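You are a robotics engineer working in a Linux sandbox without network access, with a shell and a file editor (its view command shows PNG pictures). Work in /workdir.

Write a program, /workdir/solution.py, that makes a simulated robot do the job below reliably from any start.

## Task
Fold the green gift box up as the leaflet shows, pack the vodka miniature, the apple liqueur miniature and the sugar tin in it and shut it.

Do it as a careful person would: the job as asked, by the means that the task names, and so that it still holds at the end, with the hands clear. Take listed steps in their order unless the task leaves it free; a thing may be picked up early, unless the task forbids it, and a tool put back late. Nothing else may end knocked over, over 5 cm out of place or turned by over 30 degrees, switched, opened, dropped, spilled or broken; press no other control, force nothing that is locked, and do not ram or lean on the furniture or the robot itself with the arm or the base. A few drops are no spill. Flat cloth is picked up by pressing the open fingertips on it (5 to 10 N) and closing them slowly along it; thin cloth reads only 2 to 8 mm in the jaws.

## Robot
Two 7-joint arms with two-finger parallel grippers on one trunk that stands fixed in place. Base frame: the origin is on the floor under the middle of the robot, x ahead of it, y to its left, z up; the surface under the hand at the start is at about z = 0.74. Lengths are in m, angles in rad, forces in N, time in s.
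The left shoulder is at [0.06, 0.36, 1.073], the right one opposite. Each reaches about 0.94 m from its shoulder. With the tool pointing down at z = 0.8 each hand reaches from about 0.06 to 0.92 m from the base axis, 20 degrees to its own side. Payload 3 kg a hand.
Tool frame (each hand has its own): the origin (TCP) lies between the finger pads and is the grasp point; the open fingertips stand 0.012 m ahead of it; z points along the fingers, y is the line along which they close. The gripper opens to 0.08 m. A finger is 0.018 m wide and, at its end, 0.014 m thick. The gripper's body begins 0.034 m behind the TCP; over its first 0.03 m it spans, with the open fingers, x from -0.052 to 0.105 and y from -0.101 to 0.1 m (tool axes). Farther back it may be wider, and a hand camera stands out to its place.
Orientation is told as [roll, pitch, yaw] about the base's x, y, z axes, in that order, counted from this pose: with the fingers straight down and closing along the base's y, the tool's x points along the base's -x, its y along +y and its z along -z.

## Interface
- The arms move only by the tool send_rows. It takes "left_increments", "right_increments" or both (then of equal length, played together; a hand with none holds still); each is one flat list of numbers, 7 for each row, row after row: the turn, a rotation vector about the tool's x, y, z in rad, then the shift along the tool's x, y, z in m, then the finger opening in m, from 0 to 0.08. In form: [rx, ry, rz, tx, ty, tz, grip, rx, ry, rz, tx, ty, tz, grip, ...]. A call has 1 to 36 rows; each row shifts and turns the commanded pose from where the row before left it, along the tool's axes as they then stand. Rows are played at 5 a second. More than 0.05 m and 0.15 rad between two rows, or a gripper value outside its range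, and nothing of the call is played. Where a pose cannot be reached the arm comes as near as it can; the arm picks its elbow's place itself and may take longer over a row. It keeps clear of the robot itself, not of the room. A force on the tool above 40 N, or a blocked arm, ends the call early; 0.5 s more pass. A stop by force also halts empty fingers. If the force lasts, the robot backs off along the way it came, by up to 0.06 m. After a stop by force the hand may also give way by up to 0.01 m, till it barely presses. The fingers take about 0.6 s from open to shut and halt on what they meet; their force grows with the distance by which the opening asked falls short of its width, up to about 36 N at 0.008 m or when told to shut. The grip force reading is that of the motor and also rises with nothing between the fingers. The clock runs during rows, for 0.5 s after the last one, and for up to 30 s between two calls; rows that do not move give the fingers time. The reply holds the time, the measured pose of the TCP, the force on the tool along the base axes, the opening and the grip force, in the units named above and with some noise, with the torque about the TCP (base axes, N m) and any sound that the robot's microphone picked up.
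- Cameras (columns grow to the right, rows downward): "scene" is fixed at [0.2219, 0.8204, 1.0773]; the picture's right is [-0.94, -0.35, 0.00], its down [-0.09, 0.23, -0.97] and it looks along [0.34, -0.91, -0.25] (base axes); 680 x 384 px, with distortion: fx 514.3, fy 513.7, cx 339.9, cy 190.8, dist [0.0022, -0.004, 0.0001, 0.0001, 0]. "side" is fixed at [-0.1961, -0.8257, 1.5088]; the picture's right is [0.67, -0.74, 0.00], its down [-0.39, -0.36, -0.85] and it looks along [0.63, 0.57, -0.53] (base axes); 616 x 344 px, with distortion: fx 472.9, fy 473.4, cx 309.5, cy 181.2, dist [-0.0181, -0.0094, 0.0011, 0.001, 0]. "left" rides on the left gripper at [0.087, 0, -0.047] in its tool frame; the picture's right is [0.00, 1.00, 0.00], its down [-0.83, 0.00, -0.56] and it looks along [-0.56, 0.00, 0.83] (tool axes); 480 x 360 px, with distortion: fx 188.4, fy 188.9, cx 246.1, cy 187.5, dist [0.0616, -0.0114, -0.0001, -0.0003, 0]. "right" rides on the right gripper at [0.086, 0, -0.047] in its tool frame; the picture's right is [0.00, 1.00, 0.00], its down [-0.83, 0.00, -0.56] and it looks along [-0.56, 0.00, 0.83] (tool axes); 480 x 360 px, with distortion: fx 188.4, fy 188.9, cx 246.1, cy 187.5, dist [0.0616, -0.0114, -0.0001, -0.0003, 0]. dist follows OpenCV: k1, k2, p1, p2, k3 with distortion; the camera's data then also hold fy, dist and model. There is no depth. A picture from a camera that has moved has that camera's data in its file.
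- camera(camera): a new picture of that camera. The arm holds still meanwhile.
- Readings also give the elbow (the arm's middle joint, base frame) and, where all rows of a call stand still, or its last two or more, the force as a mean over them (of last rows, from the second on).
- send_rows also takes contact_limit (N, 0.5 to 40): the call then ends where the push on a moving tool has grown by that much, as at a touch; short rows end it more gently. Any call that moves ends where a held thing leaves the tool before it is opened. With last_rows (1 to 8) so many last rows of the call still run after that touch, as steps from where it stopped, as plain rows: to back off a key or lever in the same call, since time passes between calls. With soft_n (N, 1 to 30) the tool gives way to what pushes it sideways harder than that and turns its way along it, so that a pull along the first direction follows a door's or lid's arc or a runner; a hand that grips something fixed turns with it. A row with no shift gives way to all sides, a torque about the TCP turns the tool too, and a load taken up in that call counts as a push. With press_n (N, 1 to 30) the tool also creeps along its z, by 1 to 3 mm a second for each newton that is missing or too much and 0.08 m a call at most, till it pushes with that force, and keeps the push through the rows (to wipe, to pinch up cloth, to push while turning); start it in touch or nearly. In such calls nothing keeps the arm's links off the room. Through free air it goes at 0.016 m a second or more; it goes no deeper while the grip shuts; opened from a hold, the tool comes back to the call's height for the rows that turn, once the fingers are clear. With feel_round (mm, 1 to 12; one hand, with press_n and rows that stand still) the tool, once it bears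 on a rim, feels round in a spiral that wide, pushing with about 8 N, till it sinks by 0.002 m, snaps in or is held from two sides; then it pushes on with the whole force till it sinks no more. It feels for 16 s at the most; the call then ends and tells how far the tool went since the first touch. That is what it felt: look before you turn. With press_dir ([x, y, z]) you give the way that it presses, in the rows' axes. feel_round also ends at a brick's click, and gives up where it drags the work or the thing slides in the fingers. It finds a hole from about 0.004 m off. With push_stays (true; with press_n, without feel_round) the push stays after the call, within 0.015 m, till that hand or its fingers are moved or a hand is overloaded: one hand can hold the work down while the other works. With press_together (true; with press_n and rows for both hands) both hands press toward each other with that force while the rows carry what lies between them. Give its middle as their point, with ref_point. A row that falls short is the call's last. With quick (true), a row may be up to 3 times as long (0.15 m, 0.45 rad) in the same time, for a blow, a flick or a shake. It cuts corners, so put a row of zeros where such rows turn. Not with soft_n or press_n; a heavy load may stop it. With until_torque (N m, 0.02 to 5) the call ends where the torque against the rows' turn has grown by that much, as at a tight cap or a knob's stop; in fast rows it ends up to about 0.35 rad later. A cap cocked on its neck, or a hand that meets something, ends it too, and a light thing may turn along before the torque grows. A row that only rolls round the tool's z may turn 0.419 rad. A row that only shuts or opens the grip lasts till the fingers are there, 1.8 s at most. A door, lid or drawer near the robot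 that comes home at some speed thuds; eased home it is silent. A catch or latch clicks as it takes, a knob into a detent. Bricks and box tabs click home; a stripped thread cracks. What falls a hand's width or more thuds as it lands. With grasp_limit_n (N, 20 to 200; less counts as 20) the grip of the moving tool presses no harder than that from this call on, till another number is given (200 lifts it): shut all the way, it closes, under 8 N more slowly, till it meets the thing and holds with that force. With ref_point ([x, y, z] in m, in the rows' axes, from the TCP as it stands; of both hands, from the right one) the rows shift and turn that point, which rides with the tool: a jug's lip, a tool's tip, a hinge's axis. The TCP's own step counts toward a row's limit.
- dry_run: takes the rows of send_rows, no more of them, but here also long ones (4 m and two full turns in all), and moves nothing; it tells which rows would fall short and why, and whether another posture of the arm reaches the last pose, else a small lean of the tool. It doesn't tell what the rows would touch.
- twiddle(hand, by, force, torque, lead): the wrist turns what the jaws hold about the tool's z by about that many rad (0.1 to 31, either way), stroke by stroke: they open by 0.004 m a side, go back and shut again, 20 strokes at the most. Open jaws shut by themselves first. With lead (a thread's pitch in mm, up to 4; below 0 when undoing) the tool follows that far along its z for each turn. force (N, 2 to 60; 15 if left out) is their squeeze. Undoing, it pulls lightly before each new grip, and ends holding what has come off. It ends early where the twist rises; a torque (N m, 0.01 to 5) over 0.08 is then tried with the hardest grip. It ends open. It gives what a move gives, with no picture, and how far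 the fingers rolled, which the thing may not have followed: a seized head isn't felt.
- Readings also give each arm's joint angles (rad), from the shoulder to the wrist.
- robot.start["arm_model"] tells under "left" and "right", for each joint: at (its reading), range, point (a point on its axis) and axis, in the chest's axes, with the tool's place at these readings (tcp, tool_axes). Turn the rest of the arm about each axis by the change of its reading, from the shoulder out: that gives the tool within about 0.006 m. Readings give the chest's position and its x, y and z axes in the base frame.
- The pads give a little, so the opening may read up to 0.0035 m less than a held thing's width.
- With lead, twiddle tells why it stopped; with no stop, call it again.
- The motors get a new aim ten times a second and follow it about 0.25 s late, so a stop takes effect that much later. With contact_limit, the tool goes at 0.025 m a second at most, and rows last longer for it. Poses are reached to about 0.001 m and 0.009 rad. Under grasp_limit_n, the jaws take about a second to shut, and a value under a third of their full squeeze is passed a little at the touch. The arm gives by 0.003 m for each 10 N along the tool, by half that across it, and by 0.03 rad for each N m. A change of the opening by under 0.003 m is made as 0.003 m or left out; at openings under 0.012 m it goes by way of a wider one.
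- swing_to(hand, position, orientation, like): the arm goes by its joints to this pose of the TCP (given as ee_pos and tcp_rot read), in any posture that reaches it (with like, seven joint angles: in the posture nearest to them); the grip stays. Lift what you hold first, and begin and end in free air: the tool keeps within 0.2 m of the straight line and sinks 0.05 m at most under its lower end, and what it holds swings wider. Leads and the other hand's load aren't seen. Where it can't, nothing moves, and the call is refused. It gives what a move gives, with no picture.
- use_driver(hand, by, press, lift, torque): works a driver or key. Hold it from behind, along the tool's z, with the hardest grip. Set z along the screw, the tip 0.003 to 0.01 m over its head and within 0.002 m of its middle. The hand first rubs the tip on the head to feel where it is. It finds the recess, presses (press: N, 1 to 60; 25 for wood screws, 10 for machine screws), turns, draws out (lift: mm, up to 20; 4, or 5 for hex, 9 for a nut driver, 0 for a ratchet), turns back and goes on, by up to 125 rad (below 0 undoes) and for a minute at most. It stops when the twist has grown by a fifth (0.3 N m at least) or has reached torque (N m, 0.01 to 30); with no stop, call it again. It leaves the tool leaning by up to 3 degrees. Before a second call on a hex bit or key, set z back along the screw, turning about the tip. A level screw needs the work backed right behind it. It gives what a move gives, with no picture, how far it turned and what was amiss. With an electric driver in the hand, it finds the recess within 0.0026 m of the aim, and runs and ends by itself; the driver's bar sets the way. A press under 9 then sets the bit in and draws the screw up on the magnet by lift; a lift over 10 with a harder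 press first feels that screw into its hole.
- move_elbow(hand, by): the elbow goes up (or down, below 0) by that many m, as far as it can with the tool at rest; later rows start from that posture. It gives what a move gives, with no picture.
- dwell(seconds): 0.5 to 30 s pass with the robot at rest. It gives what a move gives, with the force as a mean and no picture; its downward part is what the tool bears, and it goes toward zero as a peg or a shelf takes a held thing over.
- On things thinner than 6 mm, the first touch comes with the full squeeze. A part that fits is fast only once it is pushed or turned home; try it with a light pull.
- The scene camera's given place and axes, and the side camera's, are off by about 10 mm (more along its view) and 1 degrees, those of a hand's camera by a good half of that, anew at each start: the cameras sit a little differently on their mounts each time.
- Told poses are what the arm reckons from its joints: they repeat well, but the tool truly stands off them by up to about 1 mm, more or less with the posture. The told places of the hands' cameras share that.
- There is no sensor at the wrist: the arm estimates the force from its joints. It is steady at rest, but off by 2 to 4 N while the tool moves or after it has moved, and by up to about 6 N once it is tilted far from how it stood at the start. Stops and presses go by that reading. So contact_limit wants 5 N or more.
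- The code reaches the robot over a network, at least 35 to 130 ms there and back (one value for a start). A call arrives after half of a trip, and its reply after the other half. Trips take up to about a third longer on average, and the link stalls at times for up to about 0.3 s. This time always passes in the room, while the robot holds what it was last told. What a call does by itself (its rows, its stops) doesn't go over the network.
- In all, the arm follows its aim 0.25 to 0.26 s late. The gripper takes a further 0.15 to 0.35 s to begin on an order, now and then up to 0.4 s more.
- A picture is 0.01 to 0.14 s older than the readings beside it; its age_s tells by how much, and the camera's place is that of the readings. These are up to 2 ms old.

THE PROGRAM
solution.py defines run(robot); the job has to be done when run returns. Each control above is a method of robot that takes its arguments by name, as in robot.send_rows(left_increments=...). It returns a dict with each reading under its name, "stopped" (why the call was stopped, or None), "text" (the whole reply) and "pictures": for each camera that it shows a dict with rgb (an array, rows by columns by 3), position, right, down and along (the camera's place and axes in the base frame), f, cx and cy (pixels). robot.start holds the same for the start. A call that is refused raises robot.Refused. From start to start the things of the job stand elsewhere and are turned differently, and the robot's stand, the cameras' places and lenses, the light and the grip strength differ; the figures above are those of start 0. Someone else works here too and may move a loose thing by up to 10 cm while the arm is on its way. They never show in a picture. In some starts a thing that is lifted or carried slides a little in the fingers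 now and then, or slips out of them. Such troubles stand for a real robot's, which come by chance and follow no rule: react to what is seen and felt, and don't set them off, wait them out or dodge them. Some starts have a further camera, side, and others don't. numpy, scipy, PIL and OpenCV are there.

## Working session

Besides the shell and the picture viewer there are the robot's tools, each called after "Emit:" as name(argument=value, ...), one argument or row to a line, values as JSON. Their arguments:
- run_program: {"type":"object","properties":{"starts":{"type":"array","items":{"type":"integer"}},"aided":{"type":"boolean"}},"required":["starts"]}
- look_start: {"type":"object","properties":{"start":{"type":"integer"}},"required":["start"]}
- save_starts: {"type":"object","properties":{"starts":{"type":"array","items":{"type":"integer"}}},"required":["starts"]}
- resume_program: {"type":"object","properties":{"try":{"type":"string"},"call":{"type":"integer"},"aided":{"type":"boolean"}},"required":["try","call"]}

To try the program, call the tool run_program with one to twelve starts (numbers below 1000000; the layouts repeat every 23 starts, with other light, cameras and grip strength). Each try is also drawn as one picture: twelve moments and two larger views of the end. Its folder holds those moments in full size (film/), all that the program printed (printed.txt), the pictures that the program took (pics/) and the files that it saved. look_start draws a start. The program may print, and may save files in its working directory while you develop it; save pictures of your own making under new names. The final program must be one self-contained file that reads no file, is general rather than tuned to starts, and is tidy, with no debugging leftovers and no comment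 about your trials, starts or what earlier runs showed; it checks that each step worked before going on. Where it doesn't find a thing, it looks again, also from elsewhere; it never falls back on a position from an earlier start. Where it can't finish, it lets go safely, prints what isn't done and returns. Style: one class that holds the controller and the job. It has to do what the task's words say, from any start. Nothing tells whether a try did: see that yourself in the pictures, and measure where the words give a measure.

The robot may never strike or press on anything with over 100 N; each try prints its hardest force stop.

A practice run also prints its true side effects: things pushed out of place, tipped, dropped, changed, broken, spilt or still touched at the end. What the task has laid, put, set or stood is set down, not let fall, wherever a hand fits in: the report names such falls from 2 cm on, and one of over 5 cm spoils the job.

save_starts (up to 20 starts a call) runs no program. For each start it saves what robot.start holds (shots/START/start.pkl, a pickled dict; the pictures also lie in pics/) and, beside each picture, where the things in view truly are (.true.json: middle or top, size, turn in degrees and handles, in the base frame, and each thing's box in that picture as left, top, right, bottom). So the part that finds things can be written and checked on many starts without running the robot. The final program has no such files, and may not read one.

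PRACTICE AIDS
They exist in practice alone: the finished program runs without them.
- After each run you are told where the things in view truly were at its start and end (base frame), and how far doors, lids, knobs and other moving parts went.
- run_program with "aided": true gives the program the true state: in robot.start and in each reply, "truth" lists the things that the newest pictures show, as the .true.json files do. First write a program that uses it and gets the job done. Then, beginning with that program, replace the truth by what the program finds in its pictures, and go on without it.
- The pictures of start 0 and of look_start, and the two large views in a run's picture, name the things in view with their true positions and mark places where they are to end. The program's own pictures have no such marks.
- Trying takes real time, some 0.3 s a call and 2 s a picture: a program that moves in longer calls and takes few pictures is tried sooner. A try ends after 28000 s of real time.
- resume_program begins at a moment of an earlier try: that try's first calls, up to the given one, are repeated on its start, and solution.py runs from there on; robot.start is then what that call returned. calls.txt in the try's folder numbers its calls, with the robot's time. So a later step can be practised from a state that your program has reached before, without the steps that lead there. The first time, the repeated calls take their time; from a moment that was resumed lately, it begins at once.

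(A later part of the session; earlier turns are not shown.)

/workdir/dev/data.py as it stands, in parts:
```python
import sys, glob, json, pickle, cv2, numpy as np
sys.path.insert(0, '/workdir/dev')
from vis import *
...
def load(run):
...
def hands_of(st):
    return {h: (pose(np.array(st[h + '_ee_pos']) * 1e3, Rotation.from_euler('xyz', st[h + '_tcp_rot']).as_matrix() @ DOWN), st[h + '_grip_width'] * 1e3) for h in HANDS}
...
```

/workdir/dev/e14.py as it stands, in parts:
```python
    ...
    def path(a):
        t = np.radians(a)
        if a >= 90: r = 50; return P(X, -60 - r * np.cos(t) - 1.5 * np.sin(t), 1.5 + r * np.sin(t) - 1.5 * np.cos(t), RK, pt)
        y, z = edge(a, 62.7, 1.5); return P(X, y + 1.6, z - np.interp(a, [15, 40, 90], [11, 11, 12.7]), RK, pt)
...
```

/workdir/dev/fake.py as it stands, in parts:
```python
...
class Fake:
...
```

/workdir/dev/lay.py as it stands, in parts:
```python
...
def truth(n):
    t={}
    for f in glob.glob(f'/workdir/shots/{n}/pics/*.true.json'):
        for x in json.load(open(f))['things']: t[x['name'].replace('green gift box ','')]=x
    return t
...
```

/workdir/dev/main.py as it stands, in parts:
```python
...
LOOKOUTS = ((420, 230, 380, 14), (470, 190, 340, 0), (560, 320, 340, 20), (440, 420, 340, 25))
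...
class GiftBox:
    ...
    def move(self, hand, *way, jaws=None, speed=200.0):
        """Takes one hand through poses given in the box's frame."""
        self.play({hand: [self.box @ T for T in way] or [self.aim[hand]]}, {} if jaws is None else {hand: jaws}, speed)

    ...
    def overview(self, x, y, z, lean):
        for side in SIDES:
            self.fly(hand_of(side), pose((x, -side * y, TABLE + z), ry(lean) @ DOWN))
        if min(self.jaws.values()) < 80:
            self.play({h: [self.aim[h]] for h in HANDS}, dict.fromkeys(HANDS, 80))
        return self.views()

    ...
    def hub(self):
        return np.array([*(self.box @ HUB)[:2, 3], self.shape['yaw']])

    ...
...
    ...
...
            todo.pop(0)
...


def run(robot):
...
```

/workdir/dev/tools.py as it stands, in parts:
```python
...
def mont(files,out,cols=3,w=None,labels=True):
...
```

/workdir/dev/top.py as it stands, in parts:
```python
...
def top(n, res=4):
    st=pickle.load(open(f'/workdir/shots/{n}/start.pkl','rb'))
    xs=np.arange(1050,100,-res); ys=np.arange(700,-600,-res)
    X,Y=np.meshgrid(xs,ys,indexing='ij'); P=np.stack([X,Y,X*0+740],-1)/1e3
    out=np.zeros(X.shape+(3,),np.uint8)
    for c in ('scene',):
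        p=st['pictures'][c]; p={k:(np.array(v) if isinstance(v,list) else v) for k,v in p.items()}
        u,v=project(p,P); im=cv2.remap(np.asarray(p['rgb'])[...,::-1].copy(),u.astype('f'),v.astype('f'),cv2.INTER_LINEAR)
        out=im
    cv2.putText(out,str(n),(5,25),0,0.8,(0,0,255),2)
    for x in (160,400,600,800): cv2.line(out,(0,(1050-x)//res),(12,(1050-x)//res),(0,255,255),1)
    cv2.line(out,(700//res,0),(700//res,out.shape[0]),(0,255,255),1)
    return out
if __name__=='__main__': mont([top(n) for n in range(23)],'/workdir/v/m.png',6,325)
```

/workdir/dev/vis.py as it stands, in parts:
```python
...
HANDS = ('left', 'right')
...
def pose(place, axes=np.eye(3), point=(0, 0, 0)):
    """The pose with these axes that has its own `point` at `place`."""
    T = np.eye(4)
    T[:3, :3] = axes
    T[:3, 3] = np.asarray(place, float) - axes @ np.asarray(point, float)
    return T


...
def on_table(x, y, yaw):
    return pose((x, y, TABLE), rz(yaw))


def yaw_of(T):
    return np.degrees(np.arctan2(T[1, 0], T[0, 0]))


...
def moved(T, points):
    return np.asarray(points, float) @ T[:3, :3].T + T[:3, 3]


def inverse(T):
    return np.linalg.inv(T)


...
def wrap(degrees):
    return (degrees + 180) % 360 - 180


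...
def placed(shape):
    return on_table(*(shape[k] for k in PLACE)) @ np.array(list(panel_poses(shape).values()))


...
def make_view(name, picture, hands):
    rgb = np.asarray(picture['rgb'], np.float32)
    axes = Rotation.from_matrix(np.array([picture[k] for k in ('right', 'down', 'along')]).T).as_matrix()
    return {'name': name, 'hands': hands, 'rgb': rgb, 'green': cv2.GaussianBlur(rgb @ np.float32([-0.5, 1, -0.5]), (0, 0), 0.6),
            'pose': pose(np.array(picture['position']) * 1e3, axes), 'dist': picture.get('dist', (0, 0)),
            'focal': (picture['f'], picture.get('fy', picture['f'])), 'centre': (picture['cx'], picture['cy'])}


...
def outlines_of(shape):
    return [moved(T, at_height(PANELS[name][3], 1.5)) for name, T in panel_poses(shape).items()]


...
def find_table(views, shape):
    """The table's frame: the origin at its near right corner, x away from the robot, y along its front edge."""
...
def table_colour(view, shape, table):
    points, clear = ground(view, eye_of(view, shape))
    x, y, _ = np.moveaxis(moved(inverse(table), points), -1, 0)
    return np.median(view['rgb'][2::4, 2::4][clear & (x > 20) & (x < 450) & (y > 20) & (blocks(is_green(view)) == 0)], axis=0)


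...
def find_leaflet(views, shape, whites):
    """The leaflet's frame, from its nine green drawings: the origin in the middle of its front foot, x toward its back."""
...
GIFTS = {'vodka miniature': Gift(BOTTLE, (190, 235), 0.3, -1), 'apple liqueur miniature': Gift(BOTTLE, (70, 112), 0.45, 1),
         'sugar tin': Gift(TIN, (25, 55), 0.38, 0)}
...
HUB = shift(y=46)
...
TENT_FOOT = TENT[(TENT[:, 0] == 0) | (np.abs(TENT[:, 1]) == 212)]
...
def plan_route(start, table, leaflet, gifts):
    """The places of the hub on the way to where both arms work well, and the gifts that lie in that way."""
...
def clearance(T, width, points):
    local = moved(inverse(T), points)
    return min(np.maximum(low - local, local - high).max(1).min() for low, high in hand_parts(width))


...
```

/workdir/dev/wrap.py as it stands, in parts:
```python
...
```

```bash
        """Pushes the front wall's edge up by friction, with a left fingertip behind the blank as a stop."""
        def stop(y, z):
            return pose((-130, y, z), rx(-1.6) @ outward(-1), (0, 39, 12))

        ready = front_edge(-80, 0, 70, 0.5)
        self.hover({'left': stop(125, 70), 'right': shift(x=130, z=70) @ ready}, {'left': 78, 'right': 76})
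        self.play({'left': [self.box @ stop(125, 8)], 'right': [self.box @ shift(z=z) @ ready for z in (40, 4)]})
        self.move('left', stop(124.5, 2), stop(121.8, 0.6), stop(121.8, -3.5), speed=10)
        self.move('right', front_edge(-80, 0, 66, 0.5), front_edge(-80, 0, 58.5, 0.5), speed=10)
        self.move('right', *[front_edge(-80, a, 58.5, 0.5) for a in steps(3, 62, 4)], speed=20)
        self.wait(4)
        self.move('right', front_edge(-80, 35, 95, 0))
        self.play({hand_of(side): [shift(z=60) @ self.aim[hand_of(side)], self.box @ watching(side)] for side in SIDES})

    def overbend_front(self, target):
        def press(z):
            return pose((-32, 145, z), rx(4) @ outward(-1, 4), (9, 54, 12))

        def behind(angle):
            if angle >= 90:
                return shift(y=1.6) @ front_edge(32, angle, 50, 1.5)
            return shift(y=1.6, z=-np.interp(angle, (15, 40, 90), (10, 11, 12.7))) @ front_edge(32, angle, 62.7, 1.5)

        ready = front_edge(32, 0, 70, -4.5)
        self.play({'left': [self.box @ press(z) for z in (90, 8)], 'right': [self.box @ shift(z=z) @ ready for z in (100, 10)]}, {'left': 80, 'right': 76})
        self.move('left', press(-4), speed=15)
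        self.move('right', ready, *[behind(a) for a in steps(15, target + 4, 7)], speed=60)
        self.wait(10)
        self.move('right', *[behind(a) for a in steps(target - 5, 70, 12)], speed=120)
        self.play({hand_of(side): [shift(z=90) @ self.aim[hand_of(side)], self.box @ watching(side)] for side in SIDES})

    def raise_front(self):
        self.watch('front')
        if self.angle('front') < 12:
            self.pry_front()
            self.look('front')
            if self.angle('front') < 12:
                raise Trouble('the front wall did not come up')
        self.crease('front', 87, 90, self.overbend_front)

    def hold_front(self, side, x=25.0):
        hand = hand_of(side)
        self.move(hand, front_grip(side, 225, 160))
        self.hover({hand: front_grip(side, x, 125)}, {hand: 40})
        self.move(hand, front_grip(side, x))
        self.pinch(hand, 'front wall')

    def leave_front(self, side):
        self.let_go(hand_of(side))
        self.move(hand_of(side), shift(z=80) @ self.local(hand_of(side)), front_grip(side, 225, 160), watching(side), jaws=[30, 80, 80])

    def get_under(self, side, edge, y, lift):
        """Tips the blank up by its front wall and puts the other hand's fingertips under a panel's edge."""
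        hand, holder = hand_of(side), hand_of(-side)
        rest = self.local(holder)
        self.play({hand: [self.box @ corner(side, edge + 25, y, 110)], holder: [self.box @ shift(z=lift) @ rest]}, {hand: 0})
        self.move(hand, corner(side, edge + 12, y, 22), corner(side, edge - 8.5, y, 22), speed=120)
        self.move(holder, rest, speed=80)

    def overbend_back_ear(self, side, target):
        def at(angle):
            x, z = (100, 1.5) + 46 * polar(angle - 2)
            return corner(side, x, 88, z)

        hand, start = hand_of(side), self.angle(hand_of(side) + ' back ear')
        if start < 50:
            self.get_under(side, 157.5, 88, 80)
        else:
            self.move(hand, corner(side, 170, 88, 100), corner(side, 170, 88, 25), jaws=0)
        self.move(hand, *[at(a) for a in steps(30, target, 12)], speed=90)
        self.wait(7)
        self.move(hand, *[at(a) for a in steps(135, 65, 18)], corner(side, 140, 88, 100), watching(side))

    def overbend_front_ear(self, side, target):
        def at(angle, z=42.0):
            c, s = polar(angle)
            x, y = (100, -62.3) + np.interp(angle, (90, 140), (34, 46)) * polar(angle) + (1.5 + 14 * abs(c)) * np.array([s, -c])
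            return corner(side, x, y, z)

        hand = hand_of(side)
        self.move(hand, at(-50, 100), at(-50), jaws=0)
        self.move(hand, *[at(a) for a in steps(-40, target, 12)], speed=90)
        self.wait(7)
        self.move(hand, *[at(a) for a in steps(135, 65, 18)], at(65, 100), watching(side))

    def fold_ears(self, side):
        hand = hand_of(side)
        self.watch(hand + ' back ear', hand + ' front ear')
        self.hold_front(-side)
        self.look()
        self.crease(hand + ' back ear', 82, 88, partial(self.overbend_back_ear, side))
        self.crease(hand + ' front ear', 82, 88, partial(self.overbend_front_ear, side))
        if side > 0:
            self.start_side(side)
        self.leave_front(-side)

    def start_side(self, side):
        """Bends a side far enough for a finger to get behind it."""
        def at(angle):
            x, z = (103.4, 1.5) + 112 * polar(angle)
            return corner(side, x, -5, z)

        hand, wall = hand_of(side), hand_of(side) + ' wall'
        if self.angle(wall) < 18:
            self.get_under(side, 234, -5, 58)
            self.move(hand, *[at(a) for a in steps(16, 64, 8)], speed=90)
            self.wait(3)
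            self.move(hand, *[at(a) for a in steps(56, 32, 8)], corner(side, 235, -5, 70), corner(side, 235, -5, 140), watching(side))
            self.shape.update({wall: 27, hand + ' top': 8})
            self.look(wall, hand + ' top')
        if self.angle(wall) < 18:
            raise Trouble(f'the {wall} did not come up')

    def raise_back(self):
        """Raises the back wall by its left ear, in two grips, and keeps hold of it."""
        def swing_up(start, end, lean):
            self.move('left', ear_grip(start, ear, lean, 50), ear_grip(start, ear, lean), jaws=30)
            self.pinch('left', 'back ear')
            self.move('left', *[ear_grip(a, np.interp(a - start, (0, 25), (ear, 65)), lean) for a in steps(start + 5, end, 6)], speed=90)

        ear, end = self.angle('left back ear'), 89
        self.come_in(-1, ear_grip(self.angle('back'), ear, 35 if self.angle('back') < 18 else 60, 90), jaws=30)
        if self.angle('back') < 18:
            swing_up(self.angle('back'), 60, 35)
            self.wait(5)
            self.move('left', *[ear_grip(a, np.interp(a, (30, 45), (ear, 65)), 35) for a in steps(55, 28, 5)], speed=90)
            self.let_go('left')
            self.move('left', ear_grip(28, ear, 35, 50))
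            self.shape['back'] = 25
            self.look('back')
            if self.angle('back') < 18:
                raise Trouble('the back wall did not come up')
        swing_up(self.angle('back'), end, 60)
        self.leave_front(1)
        self.shape.update({'back': 88, 'left back ear': 65})
        for _ in range(3):
            self.look('back')
            if self.angle('back') > 86.5:
                return
            end += min(89 - self.angle('back'), 10)
            self.move('left', ear_grip(end, 65, 60), speed=40)
        raise Trouble('the back wall does not stand upright')

    def roll_side(self, side):
        """Rolls a side over its ears, squeezes it and rocks it until both tabs have clicked into the floor."""
        def finger(x, z, width, lean, back=0.0):
            return pose((side * x, 0, z), ry(side * lean) @ ALONG, (0, side * (width / 2 + back), 12))

        def push(wall, top):
            x, z = on_inner_wall(wall, top, 43)
            return finger(max(x, on_inner_wall(wall, top, 61)[0]), z, 44, 12, 14)

        def squeeze(lean):
            return pose((side * 98.5, 0, 37), ry(side * lean) @ ALONG)

        hand = hand_of(side)
        self.come_in(side, finger(245, 42, 44, 12, 14), jaws=44)
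        self.move(hand, *[push(*a) for a in ((20, 2), (30, 2), (42, 4), (55, 6), (70, 10), (84, 15), (88, 25), (90, 35), (90, 45))], speed=65)
        tops = steps(50, 80, 5)
        points = [on_inner_wall(90, top, 29 + (top - 45) / 5) for top in tops]
        self.move(hand, *[finger(x, z, 109 - x, np.interp(top, (55, 80), (12, 0))) for top, (x, z) in zip(tops, points)],
                  jaws=[109 - x for x, _ in points], speed=20)
        self.move(hand, shift(x=-side * 4) @ squeeze(-9), jaws=30, speed=60)
        self.clicks = 0
        self.move(hand, jaws=0)
        for lean in (1, -8) * 6:
            if self.clicks < 2:
                self.move(hand, squeeze(lean))
        self.let_go(hand, 40, 100)
        if self.clicks < 2:
            raise Trouble(f'the tabs of the {hand} side did not click home')
        fixed = {hand + ' wall': 90, hand + ' top': 82, hand + ' inner': 98, hand + ' back ear': 90, hand + ' front ear': 90}
        self.shape.update(fixed)
        self.loose = [name for name in self.loose if name not in fixed]

    def close_right_side(self):
        self.watch('back', 'right wall')
        self.hold_front(1, 70)
        self.look()
        self.raise_back()
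        self.roll_side(1)
        self.move('left', *[hinge((-100, 61.6, 0), rz(a)) @ self.local('left') for a in (7, 15)], speed=90)
        self.let_go('left', 20)
        self.move('left', self.local('left') @ shift(z=-90))
        self.shape['left back ear'] = 86

    def close_left_side(self):
        self.watch('left back ear', 'left wall')
        self.hold_front(1, 70)
        self.look()
        self.start_side(-1)
        self.roll_side(-1)
        self.leave_front(1)

    # ------------------------------------------------------------------ packing

    def card(self):
        poses = placed(self.shape)[RIM_PANEL]
        return np.einsum('nij,nj->ni', poses[:, :3, :2], RIM_POINT) + poses[:, :3, 3]

    def best_grip(self, name, leaning):
        """The hand and the grip, in the gift's frame, that keep clear of everything with the least turn; first, by how much they fail to."""
        thing = self.gifts[name]
        others = [moved(T, GIFTS[other].form.solid) for other, T in self.gifts.items() if other != name]
        obstacles = np.concatenate([self.card(), moved(self.leaflet, TENT), *others])
        hand, options = 'left' if thing[1, 3] > self.shape['y'] else 'right', []
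        for upright in GIFTS[name].form.grips:
            for roll, pitch in product((0, -14, 14), (0, -20, 20)) if leaning else [(0, 0)]:
                grip = shift(z=abs(roll) / 2) @ upright @ pose((0, 0, 0), rx(roll) @ ry(pitch))
                way = [shift(z=z) @ thing @ grip for z in (0, 70, 160, 310)]
                fault = max(max(6 - clearance(T, 64, obstacles), strain(hand, T)) for T in way)
                options.append((fault, abs(roll) + abs(pitch) + 10 * way[0][0, 0], hand, grip))
        fault, _, hand, grip = min(options, key=lambda option: option[:2])
        return fault, hand, grip

    def pick(self, name, leaning=False):
        """Takes a gift off the table. Returns the hand and the gift's pose in it."""
        _, hand, grip = self.best_grip(name, leaning)
        self.fly(hand, self.gifts[name] @ grip)
        for height in (180, 70, 70, 70):
            above = shift(z=height) @ self.gifts[name] @ grip
            self.play({hand: [raised(above, self.aim[hand][2, 3]), above]}, {hand: 80})
            if not self.spot(name, self.views(hand)):
                raise Trouble(f'the {name} is no longer where it was')
            off = shift(z=height) @ self.gifts[name] @ grip
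            distance = np.linalg.norm(off[:3, 3] - above[:3, 3]) + 50 * np.linalg.norm(twist(above, off))
            if distance > 35:
                raise Trouble(f'the {name} is no longer where it was')
            if height < 100 and distance < 8:
                break
        self.play({hand: [shift(z=z) @ self.gifts[name] @ grip for z in (35, 0)]}, {hand: 64}, speed=80)
        self.pinch(hand, name, GIFTS[name].form.width)
        self.play({hand: [shift(z=35) @ self.aim[hand]]})
        return hand, inverse(grip)

    def in_hand(self, hand, held):
        """Where the gift lies in the hand now, since it may have slid or tipped between the pads."""
        name = self.holding[hand]
        found = fit_gift(GIFTS[name], self.views(hand), self.shape, self.whites,
                         lambda x, z, pitch: self.measured(hand) @ pose((x, 0, z), ry(pitch)) @ held, [(0, 0, 0)], (2, 2, 4))
        return held if found is None else inverse(self.measured(hand)) @ found

    def set_down(self, hand, held, place, axes, lowest):
        """Lowers the gift until it touches down with its middle over a place, lets go and rises."""
        solid = moved(pose((0, 0, 0), axes) @ held, GIFTS[self.holding[hand]].form.solid)
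        down = raised(pose(place - (*(axes @ held[:3, 3])[:2], solid[:, 2].min()), axes), lowest)
        above = raised(down, self.aim[hand][2, 3])
        self.play({hand: [above, shift(z=12) @ down]})
        self.play({hand: [down]}, speed=25)
        self.let_go(hand, self.width(hand) + 9)
        self.play({hand: [down @ shift(z=-30), shift(z=70) @ down @ shift(z=-30)]})

    def put_aside(self, name, keep_off, distance):
        """Lays a gift on the nearest free part of the table that is this far from some points."""
        hand, held = self.pick(name, leaning=True)
        thing = self.gifts[name]
        spots = moved(self.table, [(x, y, 0) for x in range(70, 560, 10) for y in range(45, 1200, 10)])
        others = [T[:3, 3] for other, T in self.gifts.items() if other != name]
        reach = np.linalg.norm((spots - SHOULDERS[hand])[:, :2], axis=1)
        faults = [least - cKDTree(np.array(points)[:, :2]).query(spots[:, :2])[0]
                  for points, least in ((keep_off, distance), (moved(self.leaflet, TENT), 120), (others, 115))]
        fault = np.maximum(np.max(faults + [340 - reach, reach - 680], axis=0), 0)
        spot = spots[np.argmin(20 * fault + np.linalg.norm(spots - thing[:3, 3], axis=1))]
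        axes = rz(-yaw_of(self.aim[hand] @ pose((0, 0, 0), DOWN))) @ self.aim[hand][:3, :3]
        self.play({hand: [pose((*spot[:2], self.aim[hand][2, 3]), self.aim[hand][:3, :3])]})
        self.set_down(hand, self.in_hand(hand, held), spot, axes, TABLE + inverse(held)[2, 3])
        if not self.spot(name, self.views(hand)):
            raise Trouble(f'the {name} is not where it was laid')

    def packed(self, name):
        x, y, _ = moved(inverse(self.box) @ self.gifts[name], GIFTS[name].form.solid).T
        return np.abs(x).max() < 102 and np.abs(y).max() < 68

    def pack(self, name):
        self.seek(name)
        self.look()
        if self.packed(name):
            return
        if self.best_grip(name, False)[0] > 0:
            self.put_aside(name, self.card(), 135)
        hand, held = self.pick(name)
        slot, here = GIFTS[name].slot, self.local(hand)
        out = np.sign(here[0, 3]) * 275
        axes = ry(-12 * slot) @ ALONG
        detour = [pose((out, here[1, 3], here[2, 3]), here[:3, :3]), pose((out, 0, here[2, 3]), here[:3, :3])]
        self.move(hand, *detour, pose((out, -15, here[2, 3]), ALONG), pose((0.7 * out, -15, 105), ALONG), pose((0.5 * out, -15, 108), axes))
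        self.look()
        held = self.in_hand(hand, held)
        self.set_down(hand, held, moved(self.box, (50 * slot, 3 * abs(slot), 4)), self.box[:3, :3] @ axes, TABLE + (26 if slot else 36))
        self.move(hand, pose((50 * slot, -15, 150), ALONG), jaws=80)
        if not self.spot(name, self.views(hand), 3) or not self.packed(name):
            raise Trouble(f'the {name} is not seen in the box')

    # ------------------------------------------------------------------ shutting

    def hold_tuck(self, side):
        hand = hand_of(side)
        self.come_in(side, tuck_grip(side, 88, out=75), jaws=50)
        self.move(hand, *[tuck_grip(side, 88, self.angle('tuck'), out) for out in (50, 0)])
        self.pinch(hand, 'tuck flap')

    def overbend_wing(self, side, target):
        def at(angle):
            place = panel_poses({'back': 88, hand + ' wing': angle})[hand + ' wing'] @ shift(side * 128, 192)
            return pose(place[:3, 3] - place[:3, 2] * (np.abs(place[:3, 2] @ axes[:, :2]) @ (9, 14)), axes, (0, 0, 12))

        hand, axes = hand_of(side), rz(-side * 15) @ ry(side * 60) @ ALONG
        self.come_in(side, shift(x=side * 70, z=40) @ at(-25), jaws=0)
        self.move(hand, shift(x=side * 45) @ at(-25), at(-25))
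        self.move(hand, *[at(a) for a in steps(-15, target, 12)], speed=90)
        self.wait(7)
        self.move(hand, *[at(a) for a in steps(140, 65, 18)], shift(x=side * 110, z=60) @ at(65))

    def fold_wing(self, side):
        wing, holder = hand_of(side) + ' wing', hand_of(-side)
        self.watch(wing)
        self.hold_tuck(-side)
        self.crease(wing, 89, 94, partial(self.overbend_wing, side))
        self.let_go(holder, 40, 70)

    def hold_wall(self):
        down = pose((-105, 0, 66), outward(-1, 38), (-3, 0, 12))
        self.move('left', shift(x=-70, z=80) @ down, shift(x=-10, z=15) @ down, shift(z=4) @ down, jaws=70)
        self.move('left', shift(z=-5) @ down, speed=15)

    def overbend_tuck(self, target):
        self.hold_tuck(1)
        self.move('right', *[tuck_grip(1, 88, a) for a in steps(self.angle('tuck'), target, 8)], speed=120)
        self.wait(7)
        self.move('right', *[tuck_grip(1, 88, a) for a in steps(target - 8, 58, 8)])
        self.let_go('right', 40)
        self.move('right', tuck_grip(1, 88, 58, 50), shift(z=60) @ tuck_grip(1, 88, 30, 50))

    def shut_lid(self):
        """Bends the tuck flap, steers it in behind the front wall with both fingertips, and presses the lid home."""
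        def on_tuck(lid, tuck):
            place = moved(panel_poses({'back': 88, 'lid': lid, 'tuck': tuck})['tuck'], (20, 274, 0))
            return pose(place, rx(np.clip(lid + tuck / 2 - 92, -25, 28)) @ outward(1), (0, 20, 12))

        def on_lid(lid, tilt, width):
            return pose(moved(panel_poses({'back': 88, 'lid': lid})['lid'], (20, 212, 0)), rx(tilt) @ outward(1), (0, -width / 2, 12))

        self.watch('lid', 'tuck')
        self.hold_wall()
        self.crease('tuck', 45, 60, self.overbend_tuck)
        self.move('right', shift(z=60) @ on_tuck(0, 50), on_tuck(0, 50), jaws=40)
        self.move('right', *[on_tuck(a, np.interp(a, (0, 12, 22, 28, 35), (50, 72, 98, 108, 112))) for a in steps(5, 71, 6)], speed=70)
        self.move('right', *[on_lid(71, 28 - 4 * i, 40 + 5 * i) for i in range(1, 5)], jaws=[45, 50, 55, 60], speed=50)
        self.move('right', *[on_lid(a, 12, 60) for a in steps(75, 94.5, 3)], speed=25)
        self.play({'right': [shift(z=120) @ self.aim['right']], 'left': [self.aim['left'] @ shift(z=-90)]})
        self.wait(5)
        self.shape.update({'back': 91, 'lid': 90, 'tuck': 89})
        self.watch('lid', 'tuck')
        if self.angle('back') + self.angle('lid') < 176 or self.angle('tuck') < 70:
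            raise Trouble('the lid does not stay shut')

    # ------------------------------------------------------------------ the job

    def steps(self):
        return [('find the things', self.survey), ('lay the blank out', self.lay_out), ('raise the front wall', self.raise_front),
                *[(f'fold the {hand_of(side)} ears in', partial(self.fold_ears, side)) for side in (1, -1)],
                ('raise the back and close the right side', self.close_right_side), ('close the left side', self.close_left_side),
                *[(f'pack the {name}', partial(self.pack, name)) for name in GIFTS],
                *[(f'bend the {hand_of(side)} wing', partial(self.fold_wing, side)) for side in (1, -1)], ('shut the lid', self.shut_lid)]

    def attempt(self, what, step):
        for _ in range(4):
            try:
                step()
                return True
            except Trouble as trouble:
                print(f'Could not {what}: {trouble}')
                self.back_off()
        return False

    def run(self):
        todo = self.steps()
        while todo and self.attempt(*todo[0]):
            todo.pop(0)
        print('Not done: ' + '; '.join(what for what, _ in todo) if todo else 'The box is folded, packed and shut.')


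def run(robot):
    GiftBox(robot).run()
E
sed -i 's/^from collections import namedtuple/from collections import namedtuple\nfrom functools import partial\nfrom itertools import product/' dev/vis.py
cat > dev/wrap.py <<'E'


# ---- practice wrapper (never part of the final file)
import pickle, base64, time, traceback
np.set_printoptions(precision=1, suppress=True, linewidth=200)
SHORT = {'front': 'F', 'back': 'B', 'tuck': 'tuck', 'lid': 'lid'}
for _s in HANDS: SHORT.update({f'{_s} {a}': _s[0] + b for a, b in (('front ear', 'fe'), ('back ear', 'be'), ('wall', 'o'), ('top', 't'), ('inner', 'i'), ('wing', 'w'))})
def mine(k):
    for a, b in (('front wall', 'front'), ('back wall', 'back'), ('tuck flap', 'tuck'), ('outer wall', 'wall'), ('wall top', 'top'), ('inner wall', 'inner'), ('lid wing', 'wing')): k = k.replace(a, b)
    return k
def log(*a):
    with open('log.txt', 'a') as f: print(*a, file=f)
class Dev(GiftBox):
    def __init__(s, robot):
        s.n = 0; s.truth = {}; s.tag = ''; s.fails = 0
        super().__init__(robot); s.take(robot.start)
    def take(s, rep):
        t = rep.get('truth')
        if t:
            if isinstance(t, dict): t = t.get('things', t)
            for x in t: s.truth[x['name'].replace('green gift box ', '')] = dict(x, at=s.n)
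    def call(s, control, **a):
        s.n += 1; r = super().call(control, **a)
        if control == 'camera':
            s.take(r)
            with open('views.pkl', 'ab') as f: pickle.dump(dict(n=s.n, camera=a['camera'], state={k: v for k, v in s.state.items() if k not in ('pictures', 'text', 'truth', 'arm_model')}, truth=dict(s.truth), tag=s.tag, shape=dict(s.shape), loose=list(s.loose), changed=getattr(s, 'changed', None), by=s.where()), f)
        else:
            B = s.box if 'x' in s.shape else np.eye(4)
            log(f'#{s.n} {s.where()}', *[f"{h[0]} {(inverse(B) @ s.measured(h))[:3, 3].round().astype(int)} w={s.width(h):.1f} F={np.round(B[:3, :3].T @ s.state[h + '_ft_force']).astype(int)}" for h in HANDS], r.get('stopped') or '', *re.findall('heard.*', r.get('text', '')))
        return r
    def where(s):
        return '/'.join([f.name for f in traceback.extract_stack() if f.name in GiftBox.__dict__ and f.name not in ('run', 'attempt', 'call', 'send', 'play', 'move', 'views')][-3:])
    def true_shape(s):
        b = s.truth['green gift box']; c = np.array(b['centre']); yaw = b['yaw']; num = []
        for k, off in (('tuck flap', 90), ('lid', 90), ('back wall', 90), ('left inner wall', 180), ('right inner wall', 0), ('left wall top', 180), ('right wall top', 0), ('left outer wall', 180), ('right outer wall', 0), ('front wall', -90)):
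            if k in s.truth and 'pivot' in s.truth[k] and s.truth[k]['at'] == b['at']:
                v = np.array(s.truth[k]['pivot']) - c; d = wrap(np.degrees(np.arctan2(v[1], v[0])) - off - yaw)
                if abs(d) < 1 and np.linalg.norm(v[:2]) > 0.1: num.append(d)
        return dict({mine(k): v['now'] for k, v in s.truth.items() if 'now' in v and v['at'] >= s.n - 2}, x=c[0] * 1e3, y=c[1] * 1e3, yaw=yaw + (np.mean(num) if num else 0))
    def look(s, *changed, views=None):
        s.changed = changed; views = views or s.views(); s.changed = None; keep = {}
        real = globals()['track']
        def spy(*a): keep['r'] = real(*a); return keep['r']
        globals()['track'] = spy; t0 = time.process_time()
        try: return super().look(*changed, views=views)
        except Trouble:
            if not TRUST: raise
            return 0
        finally:
            globals()['track'] = real; r = keep['r']; e = r.shape
            if s.truth:
                t = s.true_shape()
                log(f"#{s.n} LOOK {s.where()} {r.share:.2f} {time.process_time() - t0:.1f}s d={np.array([wrap(e[k] - t[k]) for k in PLACE])}", *[f"{SHORT[k]}={t[k]:.1f}{e.get(k, 0) - t[k]:+.1f}" for k in SHORT if k in t and (k in changed or abs(e.get(k, 0) - t[k]) > 2.5)])
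                if TRUST: s.shape.update(t)
            else: log(f"#{s.n} LOOK {s.where()} {r.share:.2f} {np.array([e[k] for k in PLACE])}", *[f"{SHORT[k]}={e.get(k, 0):.1f}" for k in s.loose])
    def spot(s, name, views, z=0.0):
        ok = super().spot(name, views, z); t = s.truth.get(name)
        log(f'#{s.n} SPOT {name[:5]}', ok and (s.gifts[name][:2, 3], round(yaw_of(s.gifts[name]))), t and (np.array(t['centre']) * 1e3, t['yaw'], t['tilt'])); return ok
    def in_hand(s, hand, held):
        r = super().in_hand(hand, held); t = s.truth.get(s.holding[hand])
        log(f'#{s.n} HELD', held[:3, 3], r[:3, 3], np.degrees(twist(held, r)), t and (moved(inverse(s.measured(hand)), np.array(t['centre']) * 1e3), t['tilt'])); return r
    def back_off(s):
        print(f'  (call {s.n})'); s.fails += 1
        if s.fails > FAILS: s.call('camera', camera='scene'); s.views(); raise StopIteration
        super().back_off()
def run(robot):
    c = Dev(robot); first = 0
    if RESUME:
        st = pickle.loads(base64.b64decode(RESUME)); first = st.pop('_done') + 1; c.__dict__.update(st); c.fails = 0
    try:
        for i, (what, step) in list(enumerate(c.steps()))[first:]:
            c.tag = what; log('==', i, what)
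            if not c.attempt(what, step): print('GAVE UP', what); break
            pickle.dump(dict({k: v for k, v in c.__dict__.items() if k not in ('robot', 'state')}, _done=i), open(f'after_{i}.pkl', 'wb'))
            if i == UNTIL: break
    except StopIteration: pass
    print(f'ended at step {i}, call {c.n}, t={c.state["clock"]}')
E
cat > st.sh <<'E'
#!/bin/bash
# usage: [UNTIL=n] [TRUST=1] [FAILS=n] ./st.sh [run step_done]   (practice build);  ./st.sh final  (clean build)
cd /workdir
if [ "$1" = final ]; then cat dev/vis.py dev/main.py > solution.py; exit; fi
python3 - "$@" <<'PY'
import sys, glob, base64, pickle, os
res = 'None'
if len(sys.argv) > 2:
    f = glob.glob(f'runs/{sys.argv[1]}/**/after_{sys.argv[2]}.pkl', recursive=True)[0]
    raw = open(f, 'rb').read(); res = repr(base64.b64encode(raw).decode()); print('resume', f.split('/')[1], 'call', pickle.loads(raw)['n'])
src = open('dev/vis.py').read() + open('dev/main.py').read().split('\n\ndef run(robot):')[0]
g = os.environ.get
open('solution.py', 'w').write(src + open('dev/wrap.py').read() + f"\nRESUME = {res}\nUNTIL = {g('UNTIL')}\nTRUST = {g('TRUST', 0)}\nFAILS = {g('FAILS', 99)}\n")
PY
E
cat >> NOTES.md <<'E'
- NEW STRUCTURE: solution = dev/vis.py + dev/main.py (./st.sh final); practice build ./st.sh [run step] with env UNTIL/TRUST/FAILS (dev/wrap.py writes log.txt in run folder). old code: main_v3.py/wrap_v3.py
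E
UNTIL=0 ./st.sh && python3 -c "import solution"
```

```text
(no output)
```

```bash
cd /workdir && cat > dev/rooms.py <<'E'
"""Table, leaflet, blank and gifts for the 23 layouts (from start pictures + truth); draws the planned routes."""
import sys, os, time; sys.path.insert(0,'/workdir/dev')
from data import *; from tools import mont; from lay import truth
def room(n):
    f=f'/workdir/dev/rooms/{n}.pkl'
    if os.path.exists(f): return pickle.load(open(f,'rb'))
    st=pickle.load(open(f'/workdir/shots/{n}/start.pkl','rb')); t=truth(n); b=t['green gift box']
    V={c:make_view(c,p,hands_of(st)) for c,p in st['pictures'].items()}
    s=dict(x=b['centre'][0]*1e3,y=b['centre'][1]*1e3,yaw=b['yaw'])
    tb=find_table([V[c] for c in ('scene','side') if c in V],s); wh={c:table_colour(V[c],s,tb) for c in HANDS}
    r=dict(shape=s,table=tb,leaflet=find_leaflet([V[h] for h in HANDS],s,wh),gifts={k:on_table(*np.array(t[k]['centre'][:2])*1e3,t[k]['yaw']) for k in GIFTS})
    os.makedirs('/workdir/dev/rooms',exist_ok=True); pickle.dump(r,open(f,'wb')); return r
if __name__=='__main__':
    ims=[]
    for n in range(23):
        r=room(n); s=r['shape']; t0=time.time(); hub=np.array([*(placed(s)[0]@HUB)[:2,3],s['yaw']])
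        route,way=plan_route(hub,r['table'],r['leaflet'],r['gifts'])
        print(n,route.round().astype(int).tolist(),[w[0] for w in way],round(time.time()-t0,1))
        im=np.full((250,320,3),255,'u1')
        def q(P): return np.int32(np.c_[(700-P[:,1])/4,(1100-P[:,0])/4])
        cv2.polylines(im,[q(moved(r['table'],[(900,0,0),(0,0,0),(0,1300,0)]))],False,(0,0,0))
        for p,c in zip(route,[(200,230,200),(230,200,200),(230,200,200)][:len(route)-1]+[(0,150,0)]):
            cv2.polylines(im,[q(moved(on_table(*p)@inverse(HUB),o)) for o in outlines_of({})],True,c) if c!=(200,230,200) else [cv2.fillPoly(im,[q(moved(on_table(*p)@inverse(HUB),o))],c) for o in outlines_of({})]
        for p in q(moved(r['leaflet'],TENT_FOOT)): cv2.circle(im,tuple(p),1,(0,0,255),-1)
        for k,T in r['gifts'].items(): cv2.fillPoly(im,[cv2.convexHull(q(moved(T,GIFTS[k].form.solid)))],(255,0,255) if k in way else (255,120,0))
        cv2.putText(im,str(n),(5,20),0,.7,(0,0,0),2); ims.append(im)
    mont(ims,'/workdir/v/m.png',6,320)
E
python3 dev/rooms.py
```

```text
0 [[607, 41, -183], [564, 110, -92]] ['s'] 0.2
1 [[524, 12, -110], [516, 30, -88]] [] 0.2
2 [[514, 11, -105], [524, -10, -88]] [] 0.2
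3 [[429, -115, -93], [469, 45, -93], [469, 45, -88], [508, 60, -88]] ['s'] 0.2
4 [[453, 107, -87], [500, 150, -88]] [] 0.2
5 [[516, 156, -79], [508, 180, -88]] [] 0.2
6 [[609, 0, -76], [564, 0, -88]] [] 0.2
7 [[546, 132, -110], [516, 90, -88]] [] 0.2
8 [[492, 56, -112], [484, 40, -88]] [] 0.3
9 [[461, 119, -86], [484, 100, -92]] [] 0.2
10 [[589, 61, -27], [509, 101, -27], [509, 101, -88], [508, 110, -88]] ['s'] 0.2
11 [[446, 157, -111], [428, 200, -88]] [] 0.2
12 [[441, -68, -109], [508, 30, -88]] [] 0.2
13 [[566, 42, -85], [572, 30, -88]] [] 0.2
14 [[515, -22, -106], [508, 0, -88]] [] 0.2
15 [[537, 74, -87], [516, 110, -88]] [] 0.2
16 [[523, 124, -75], [508, 100, -88]] [] 0.2
17 [[424, 125, -65], [476, 110, -88]] [] 0.2
18 [[571, -2, -107], [556, 60, -88]] [] 0.2
19 [[502, 138, -51], [482, 158, -51], [482, 158, -88], [476, 140, -88]] [] 0.2
20 [[511, -43, 70], [551, 37, 70], [551, 37, -88], [524, 40, -88]] ['s'] 0.3
21 [[571, -117, -124], [508, 10, -88]] [] 0.3
22 [[523, 65, -93], [492, 60, -92]] [] 0.2
```

View /workdir/v/m.png

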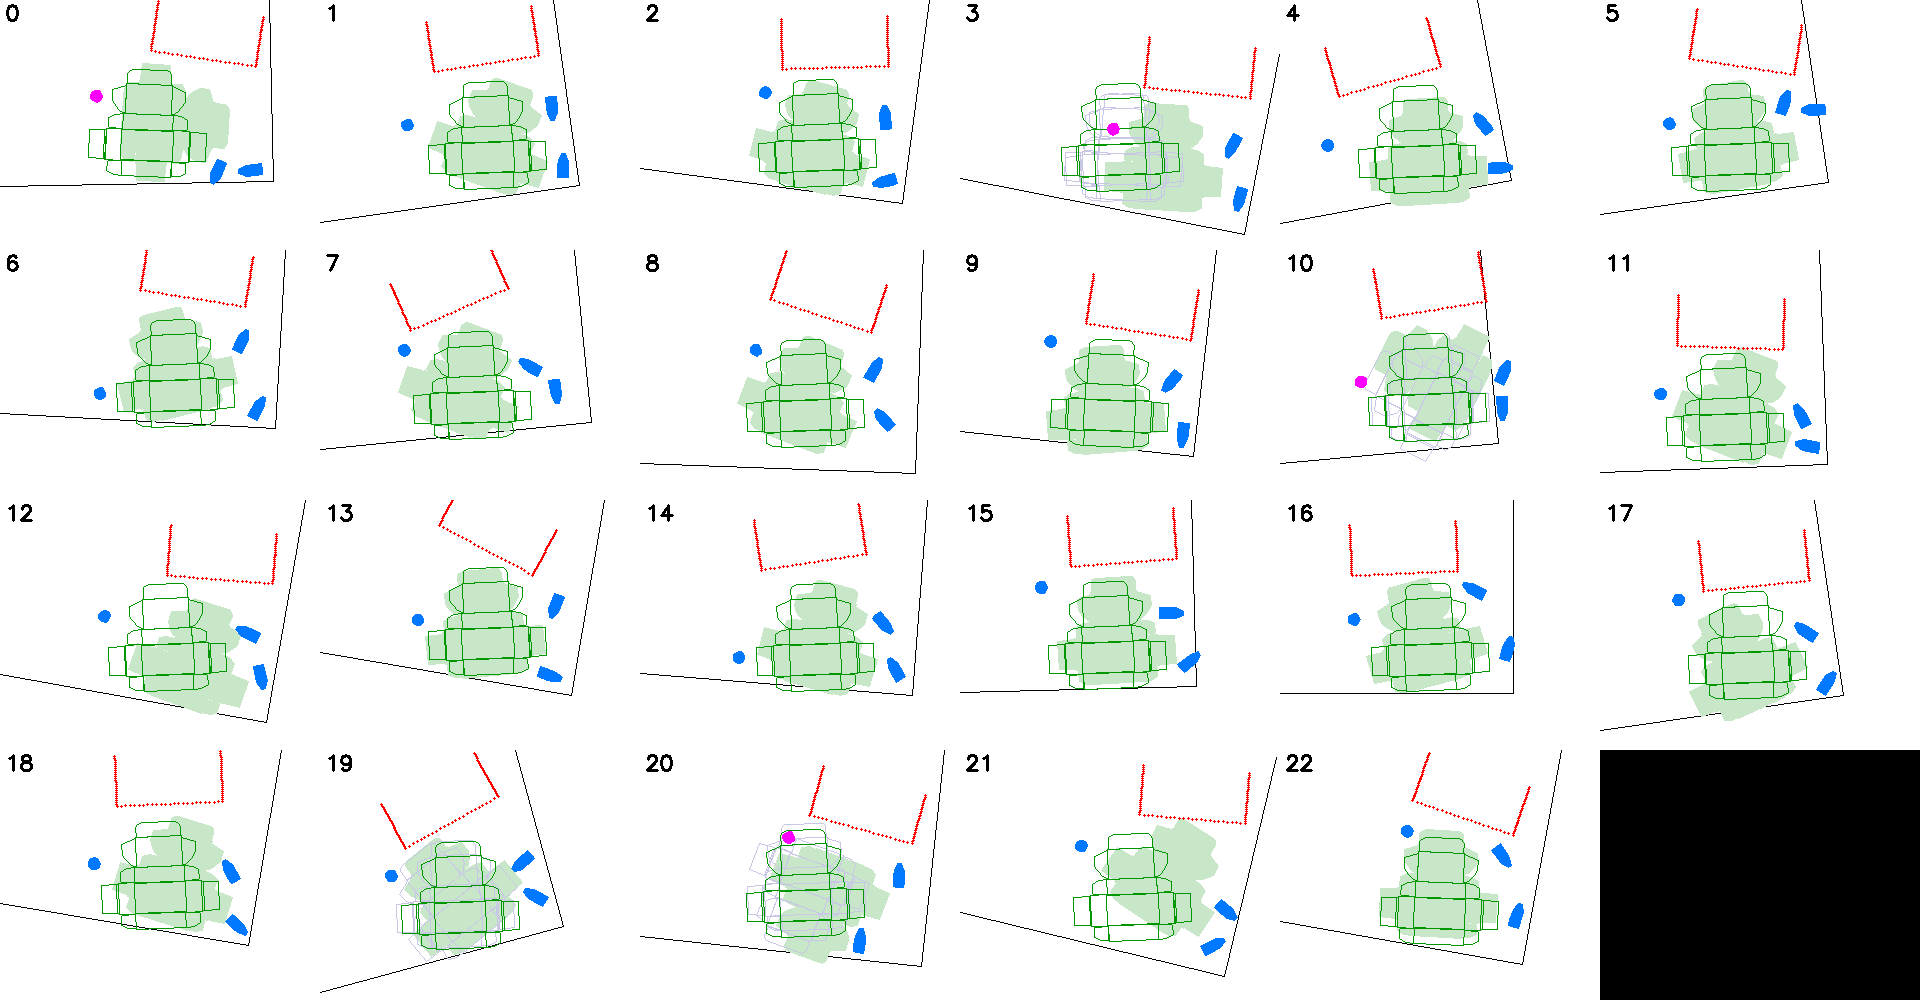

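```bash
cd /workdir && cat > dev/dry.py <<'E'
"""Kinematic dry run of vis.py + main.py with ideal vision: reach errors, arm-arm and arm-box distances."""
import sys, os, traceback, types; sys.path.insert(0,'/workdir/dev')
import numpy as np, fake, geo, rooms
m=types.ModuleType('m'); exec(open('/workdir/dev/vis.py').read()+open('/workdir/dev/main.py').read(),m.__dict__)
class Dry(m.GiftBox):
    def call(s,control,**a):
        k=len(s.robot.log); r=super().call(control,**a); s.clicks+=1
        w='/'.join([f.name for f in traceback.extract_stack() if f.name in m.GiftBox.__dict__ and f.name not in ('run','attempt','call','send','play','move')][-3:])
        if s.leaflet is not None:
            for h in m.HANDS:
                c=m.clearance(s.aim[h],s.jaws[h],m.moved(s.leaflet,m.TENT))
                if c<10: s.robot.log.append(f'leaflet {h} {c:.0f}')
        s.robot.log[k:]=[w+' '+l for l in s.robot.log[k:]]; return r
    def views(s,*h): return []
    def look(s,*c,views=None): return 0
    def spot(s,*a): return True
    def in_hand(s,hand,held): return held
    def pinch(s,hand,name,t=3): s.move(hand,jaws=t); s.holding[hand]=name
    def survey(s):
        r=rooms.room(s.n); s.shape,s.table,s.leaflet,s.gifts=dict(r['shape']),r['table'],r['leaflet'],dict(r['gifts']); s.overview(*m.LOOKOUTS[0]); s.overview(*m.LOOKOUTS[1])
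    def drag_to(s,goal):
        def look(*c,views=None):
            st=s.hub(); d=np.r_[goal[:2]-st[:2],m.wrap(goal[2]-st[2])]; p=st+d/max(np.ceil(abs(d[2])/36),1); T=m.on_table(*p)@m.inverse(m.HUB); s.shape.update(x=T[0,3],y=T[1,3],yaw=p[2]); return 0
        s.look=look; super().drag_to(goal); del s.look
    def pry_front(s): super().pry_front(); s.shape['front']=28
    def set_down(s,hand,held,place,axes,lowest):
        name=s.holding[hand]; super().set_down(hand,held,place,axes,lowest); s.gifts[name]=m.on_table(*place[:2],m.yaw_of(m.pose((0,0,0),axes)@held))
    def pick(s,name,leaning=False):
        f,h,g=s.best_grip(name,leaning)
        if f>0 or leaning: s.robot.log.append(f'pick {name} leaning={leaning} fault {f:.0f} tilt {np.degrees(np.arccos(-g[2,2])):.0f}')
        return super().pick(name,leaning)
for n in sys.argv[1:]:
    f=fake.Fake(int(n)); d=Dry(f); d.n=int(n); d.run(); print(n,'calls',f.n,'t %.0f'%f.t,np.round([d.shape[k] for k in m.PLACE]))
    for l in f.log[:int(os.environ.get('N',8))]: print('    ',l.replace('np.float64',''))
E
(python3 dev/dry.py 0 3 11 > /tmp/d1.txt 2>&1 &) ; time python3 dev/dry.py 13 21 5; sleep 5; cat /tmp/d1.txt
```

```text
The box is folded, packed and shut.
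13 calls 265 t 564 [526.  28. -88.]
     raise_front/pry_front/pry_front call 22: reach err 0 near (9.1, 'l5b', 'body') low (40.8, 'left', 'body')
     raise_front/pry_front/pry_front call 24: reach err 0 near (9.6, 'l5b', 'body') low (40.8, 'left', 'body')
     raise_front/crease/overbend_front call 28: reach err 0 near (5.0, 'body', 'body') low (30.3, 'left', 'body')
     raise_front/crease/overbend_front call 30: reach err 0 near (5.4, 'body', 'body') low (30.3, 'left', 'body')
     close_right_side/roll_side call 112: reach err 0 near (11.9, 'body', 'body') low (26.5, 'left', 'cam')
     close_right_side/roll_side call 113: reach err 0 near (11.9, 'body', 'body') low (26.5, 'left', 'cam')
     close_right_side/roll_side call 114: reach err 0 near (13.8, 'body', 'body') low (26.5, 'left', 'cam')
     close_left_side/roll_side call 141: reach err 0 near (10.0, 'body', 'bbox') low (54.8, 'left', 'body')
The box is folded, packed and shut.
21 calls 278 t 593 [462.   8. -88.]
     raise_front/crease/overbend_front call 29: reach err 0 near (5.0, 'body', 'body') low (30.3, 'left', 'body')
     raise_front/crease/overbend_front call 31: reach err 0 near (5.4, 'body', 'body') low (30.3, 'left', 'body')
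     close_right_side/roll_side call 113: reach err 0 near (11.9, 'body', 'body') low (26.5, 'left', 'cam')
     close_right_side/roll_side call 114: reach err 0 near (11.9, 'body', 'body') low (26.5, 'left', 'cam')
     close_right_side/roll_side call 115: reach err 0 near (13.8, 'body', 'body') low (26.5, 'left', 'cam')
     close_left_side/roll_side call 142: reach err 0 near (10.0, 'body', 'bbox') low (54.8, 'left', 'body')
     close_left_side/roll_side call 143: reach err 0 near (10.0, 'body', 'bbox') low (54.8, 'left', 'body')
     close_left_side/roll_side call 144: reach err 0 near (10.0, 'body', 'bbox') low (57.1, 'left', 'body')
The box is folded, packed and shut.
5 calls 265 t 566 [462. 178. -88.]
     raise_front/pry_front/pry_front call 22: reach err 0 near (0.4, 'l5b', 'body') low (40.8, 'left', 'body')
     raise_front/pry_front/pry_front call 24: reach err 0 near (2.0, 'l5b', 'body') low (40.8, 'left', 'body')
     raise_front/crease/overbend_front call 28: reach err 0 near (5.0, 'body', 'body') low (30.3, 'left', 'body')
     raise_front/crease/overbend_front call 30: reach err 0 near (5.4, 'body', 'body') low (30.3, 'left', 'body')
     raise_front/crease/overbend_front call 31: reach err 0 near (10.3, 'l5b', 'body') low (37.0, 'left', 'body')
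     fold_ears/crease/overbend_front_ear call 48: reach err 0 near (14.9, 'l5b', 'bbox') low (44.9, 'right', 'cam')
     close_right_side/roll_side call 112: reach err 0 near (11.9, 'body', 'body') low (26.5, 'left', 'cam')
     close_right_side/roll_side call 113: reach err 0 near (11.9, 'body', 'body') low (26.5, 'left', 'cam')
The box is folded, packed and shut.
0 calls 287 t 610 [518. 112. 268.]
     pick sugar tin leaning=True fault 0 tilt 0
     raise_front/pry_front/pry_front call 44: reach err 0 near (0.0, 'l5b', 'body') low (40.8, 'left', 'body')
     raise_front/pry_front/pry_front call 46: reach err 0 near (0.0, 'l5b', 'body') low (40.8, 'left', 'body')
     raise_front/crease/overbend_front call 50: reach err 0 near (0.3, 'l5b', 'l6') low (30.3, 'left', 'body')
     raise_front/crease/overbend_front call 52: reach err 0 near (0.7, 'l5b', 'l6') low (30.3, 'left', 'body')
     raise_front/crease/overbend_front call 53: reach err 0 near (8.1, 'l5b', 'body') low (37.0, 'left', 'body')
     close_right_side/roll_side call 134: reach err 0 near (11.9, 'body', 'body') low (26.5, 'left', 'cam')
     close_right_side/roll_side call 135: reach err 0 near (11.9, 'body', 'body') low (26.5, 'left', 'cam')
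The box is folded, packed and shut.
3 calls 299 t 628 [462.  58. -88.]
     pick sugar tin leaning=True fault 0 tilt 0
     raise_front/crease/overbend_front call 50: reach err 0 near (5.0, 'body', 'body') low (30.3, 'left', 'body')
     raise_front/crease/overbend_front call 52: reach err 0 near (5.4, 'body', 'body') low (30.3, 'left', 'body')
     close_right_side/roll_side call 134: reach err 0 near (11.9, 'body', 'body') low (26.5, 'left', 'cam')
     close_right_side/roll_side call 135: reach err 0 near (11.9, 'body', 'body') low (26.5, 'left', 'cam')
     close_right_side/roll_side call 136: reach err 0 near (13.8, 'body', 'body') low (26.5, 'left', 'cam')
     close_left_side/roll_side call 163: reach err 0 near (10.0, 'body', 'bbox') low (54.8, 'left', 'body')
     close_left_side/roll_side call 164: reach err 0 near (10.0, 'body', 'bbox') low (54.8, 'left', 'body')
The box is folded, packed and shut.
11 calls 265 t 565 [382. 198. -88.]
     raise_front/pry_front/pry_front call 22: reach err 0 near (10.3, 'l5b', 'body') low (40.8, 'left', 'body')
     raise_front/pry_front/pry_front call 24: reach err 0 near (11.4, 'l5b', 'body') low (40.8, 'left', 'body')
     raise_front/crease/overbend_front call 28: reach err 0 near (5.0, 'body', 'body') low (30.3, 'left', 'body')
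     raise_front/crease/overbend_front call 30: reach err 0 near (5.4, 'body', 'body') low (30.3, 'left', 'body')
     raise_front/crease/overbend_front call 31: reach err 0 near (2.8, 'l5b', 'body') low (37.0, 'left', 'body')
     fold_ears/leave_front call 59: reach err 3 near (162.7, 'bbox', 'bbox') low (91.4, 'left', 'body')
     fold_ears/crease/overbend_front_ear call 76: reach err 31 near (71.2, 'bbox', 'bbox') low (44.9, 'left', 'cam')
     close_right_side/roll_side call 112: reach err 0 near (11.9, 'body', 'body') low (26.5, 'left', 'cam')
real	0m25.730s
user	0m24.871s
sys	0m0.155s
```

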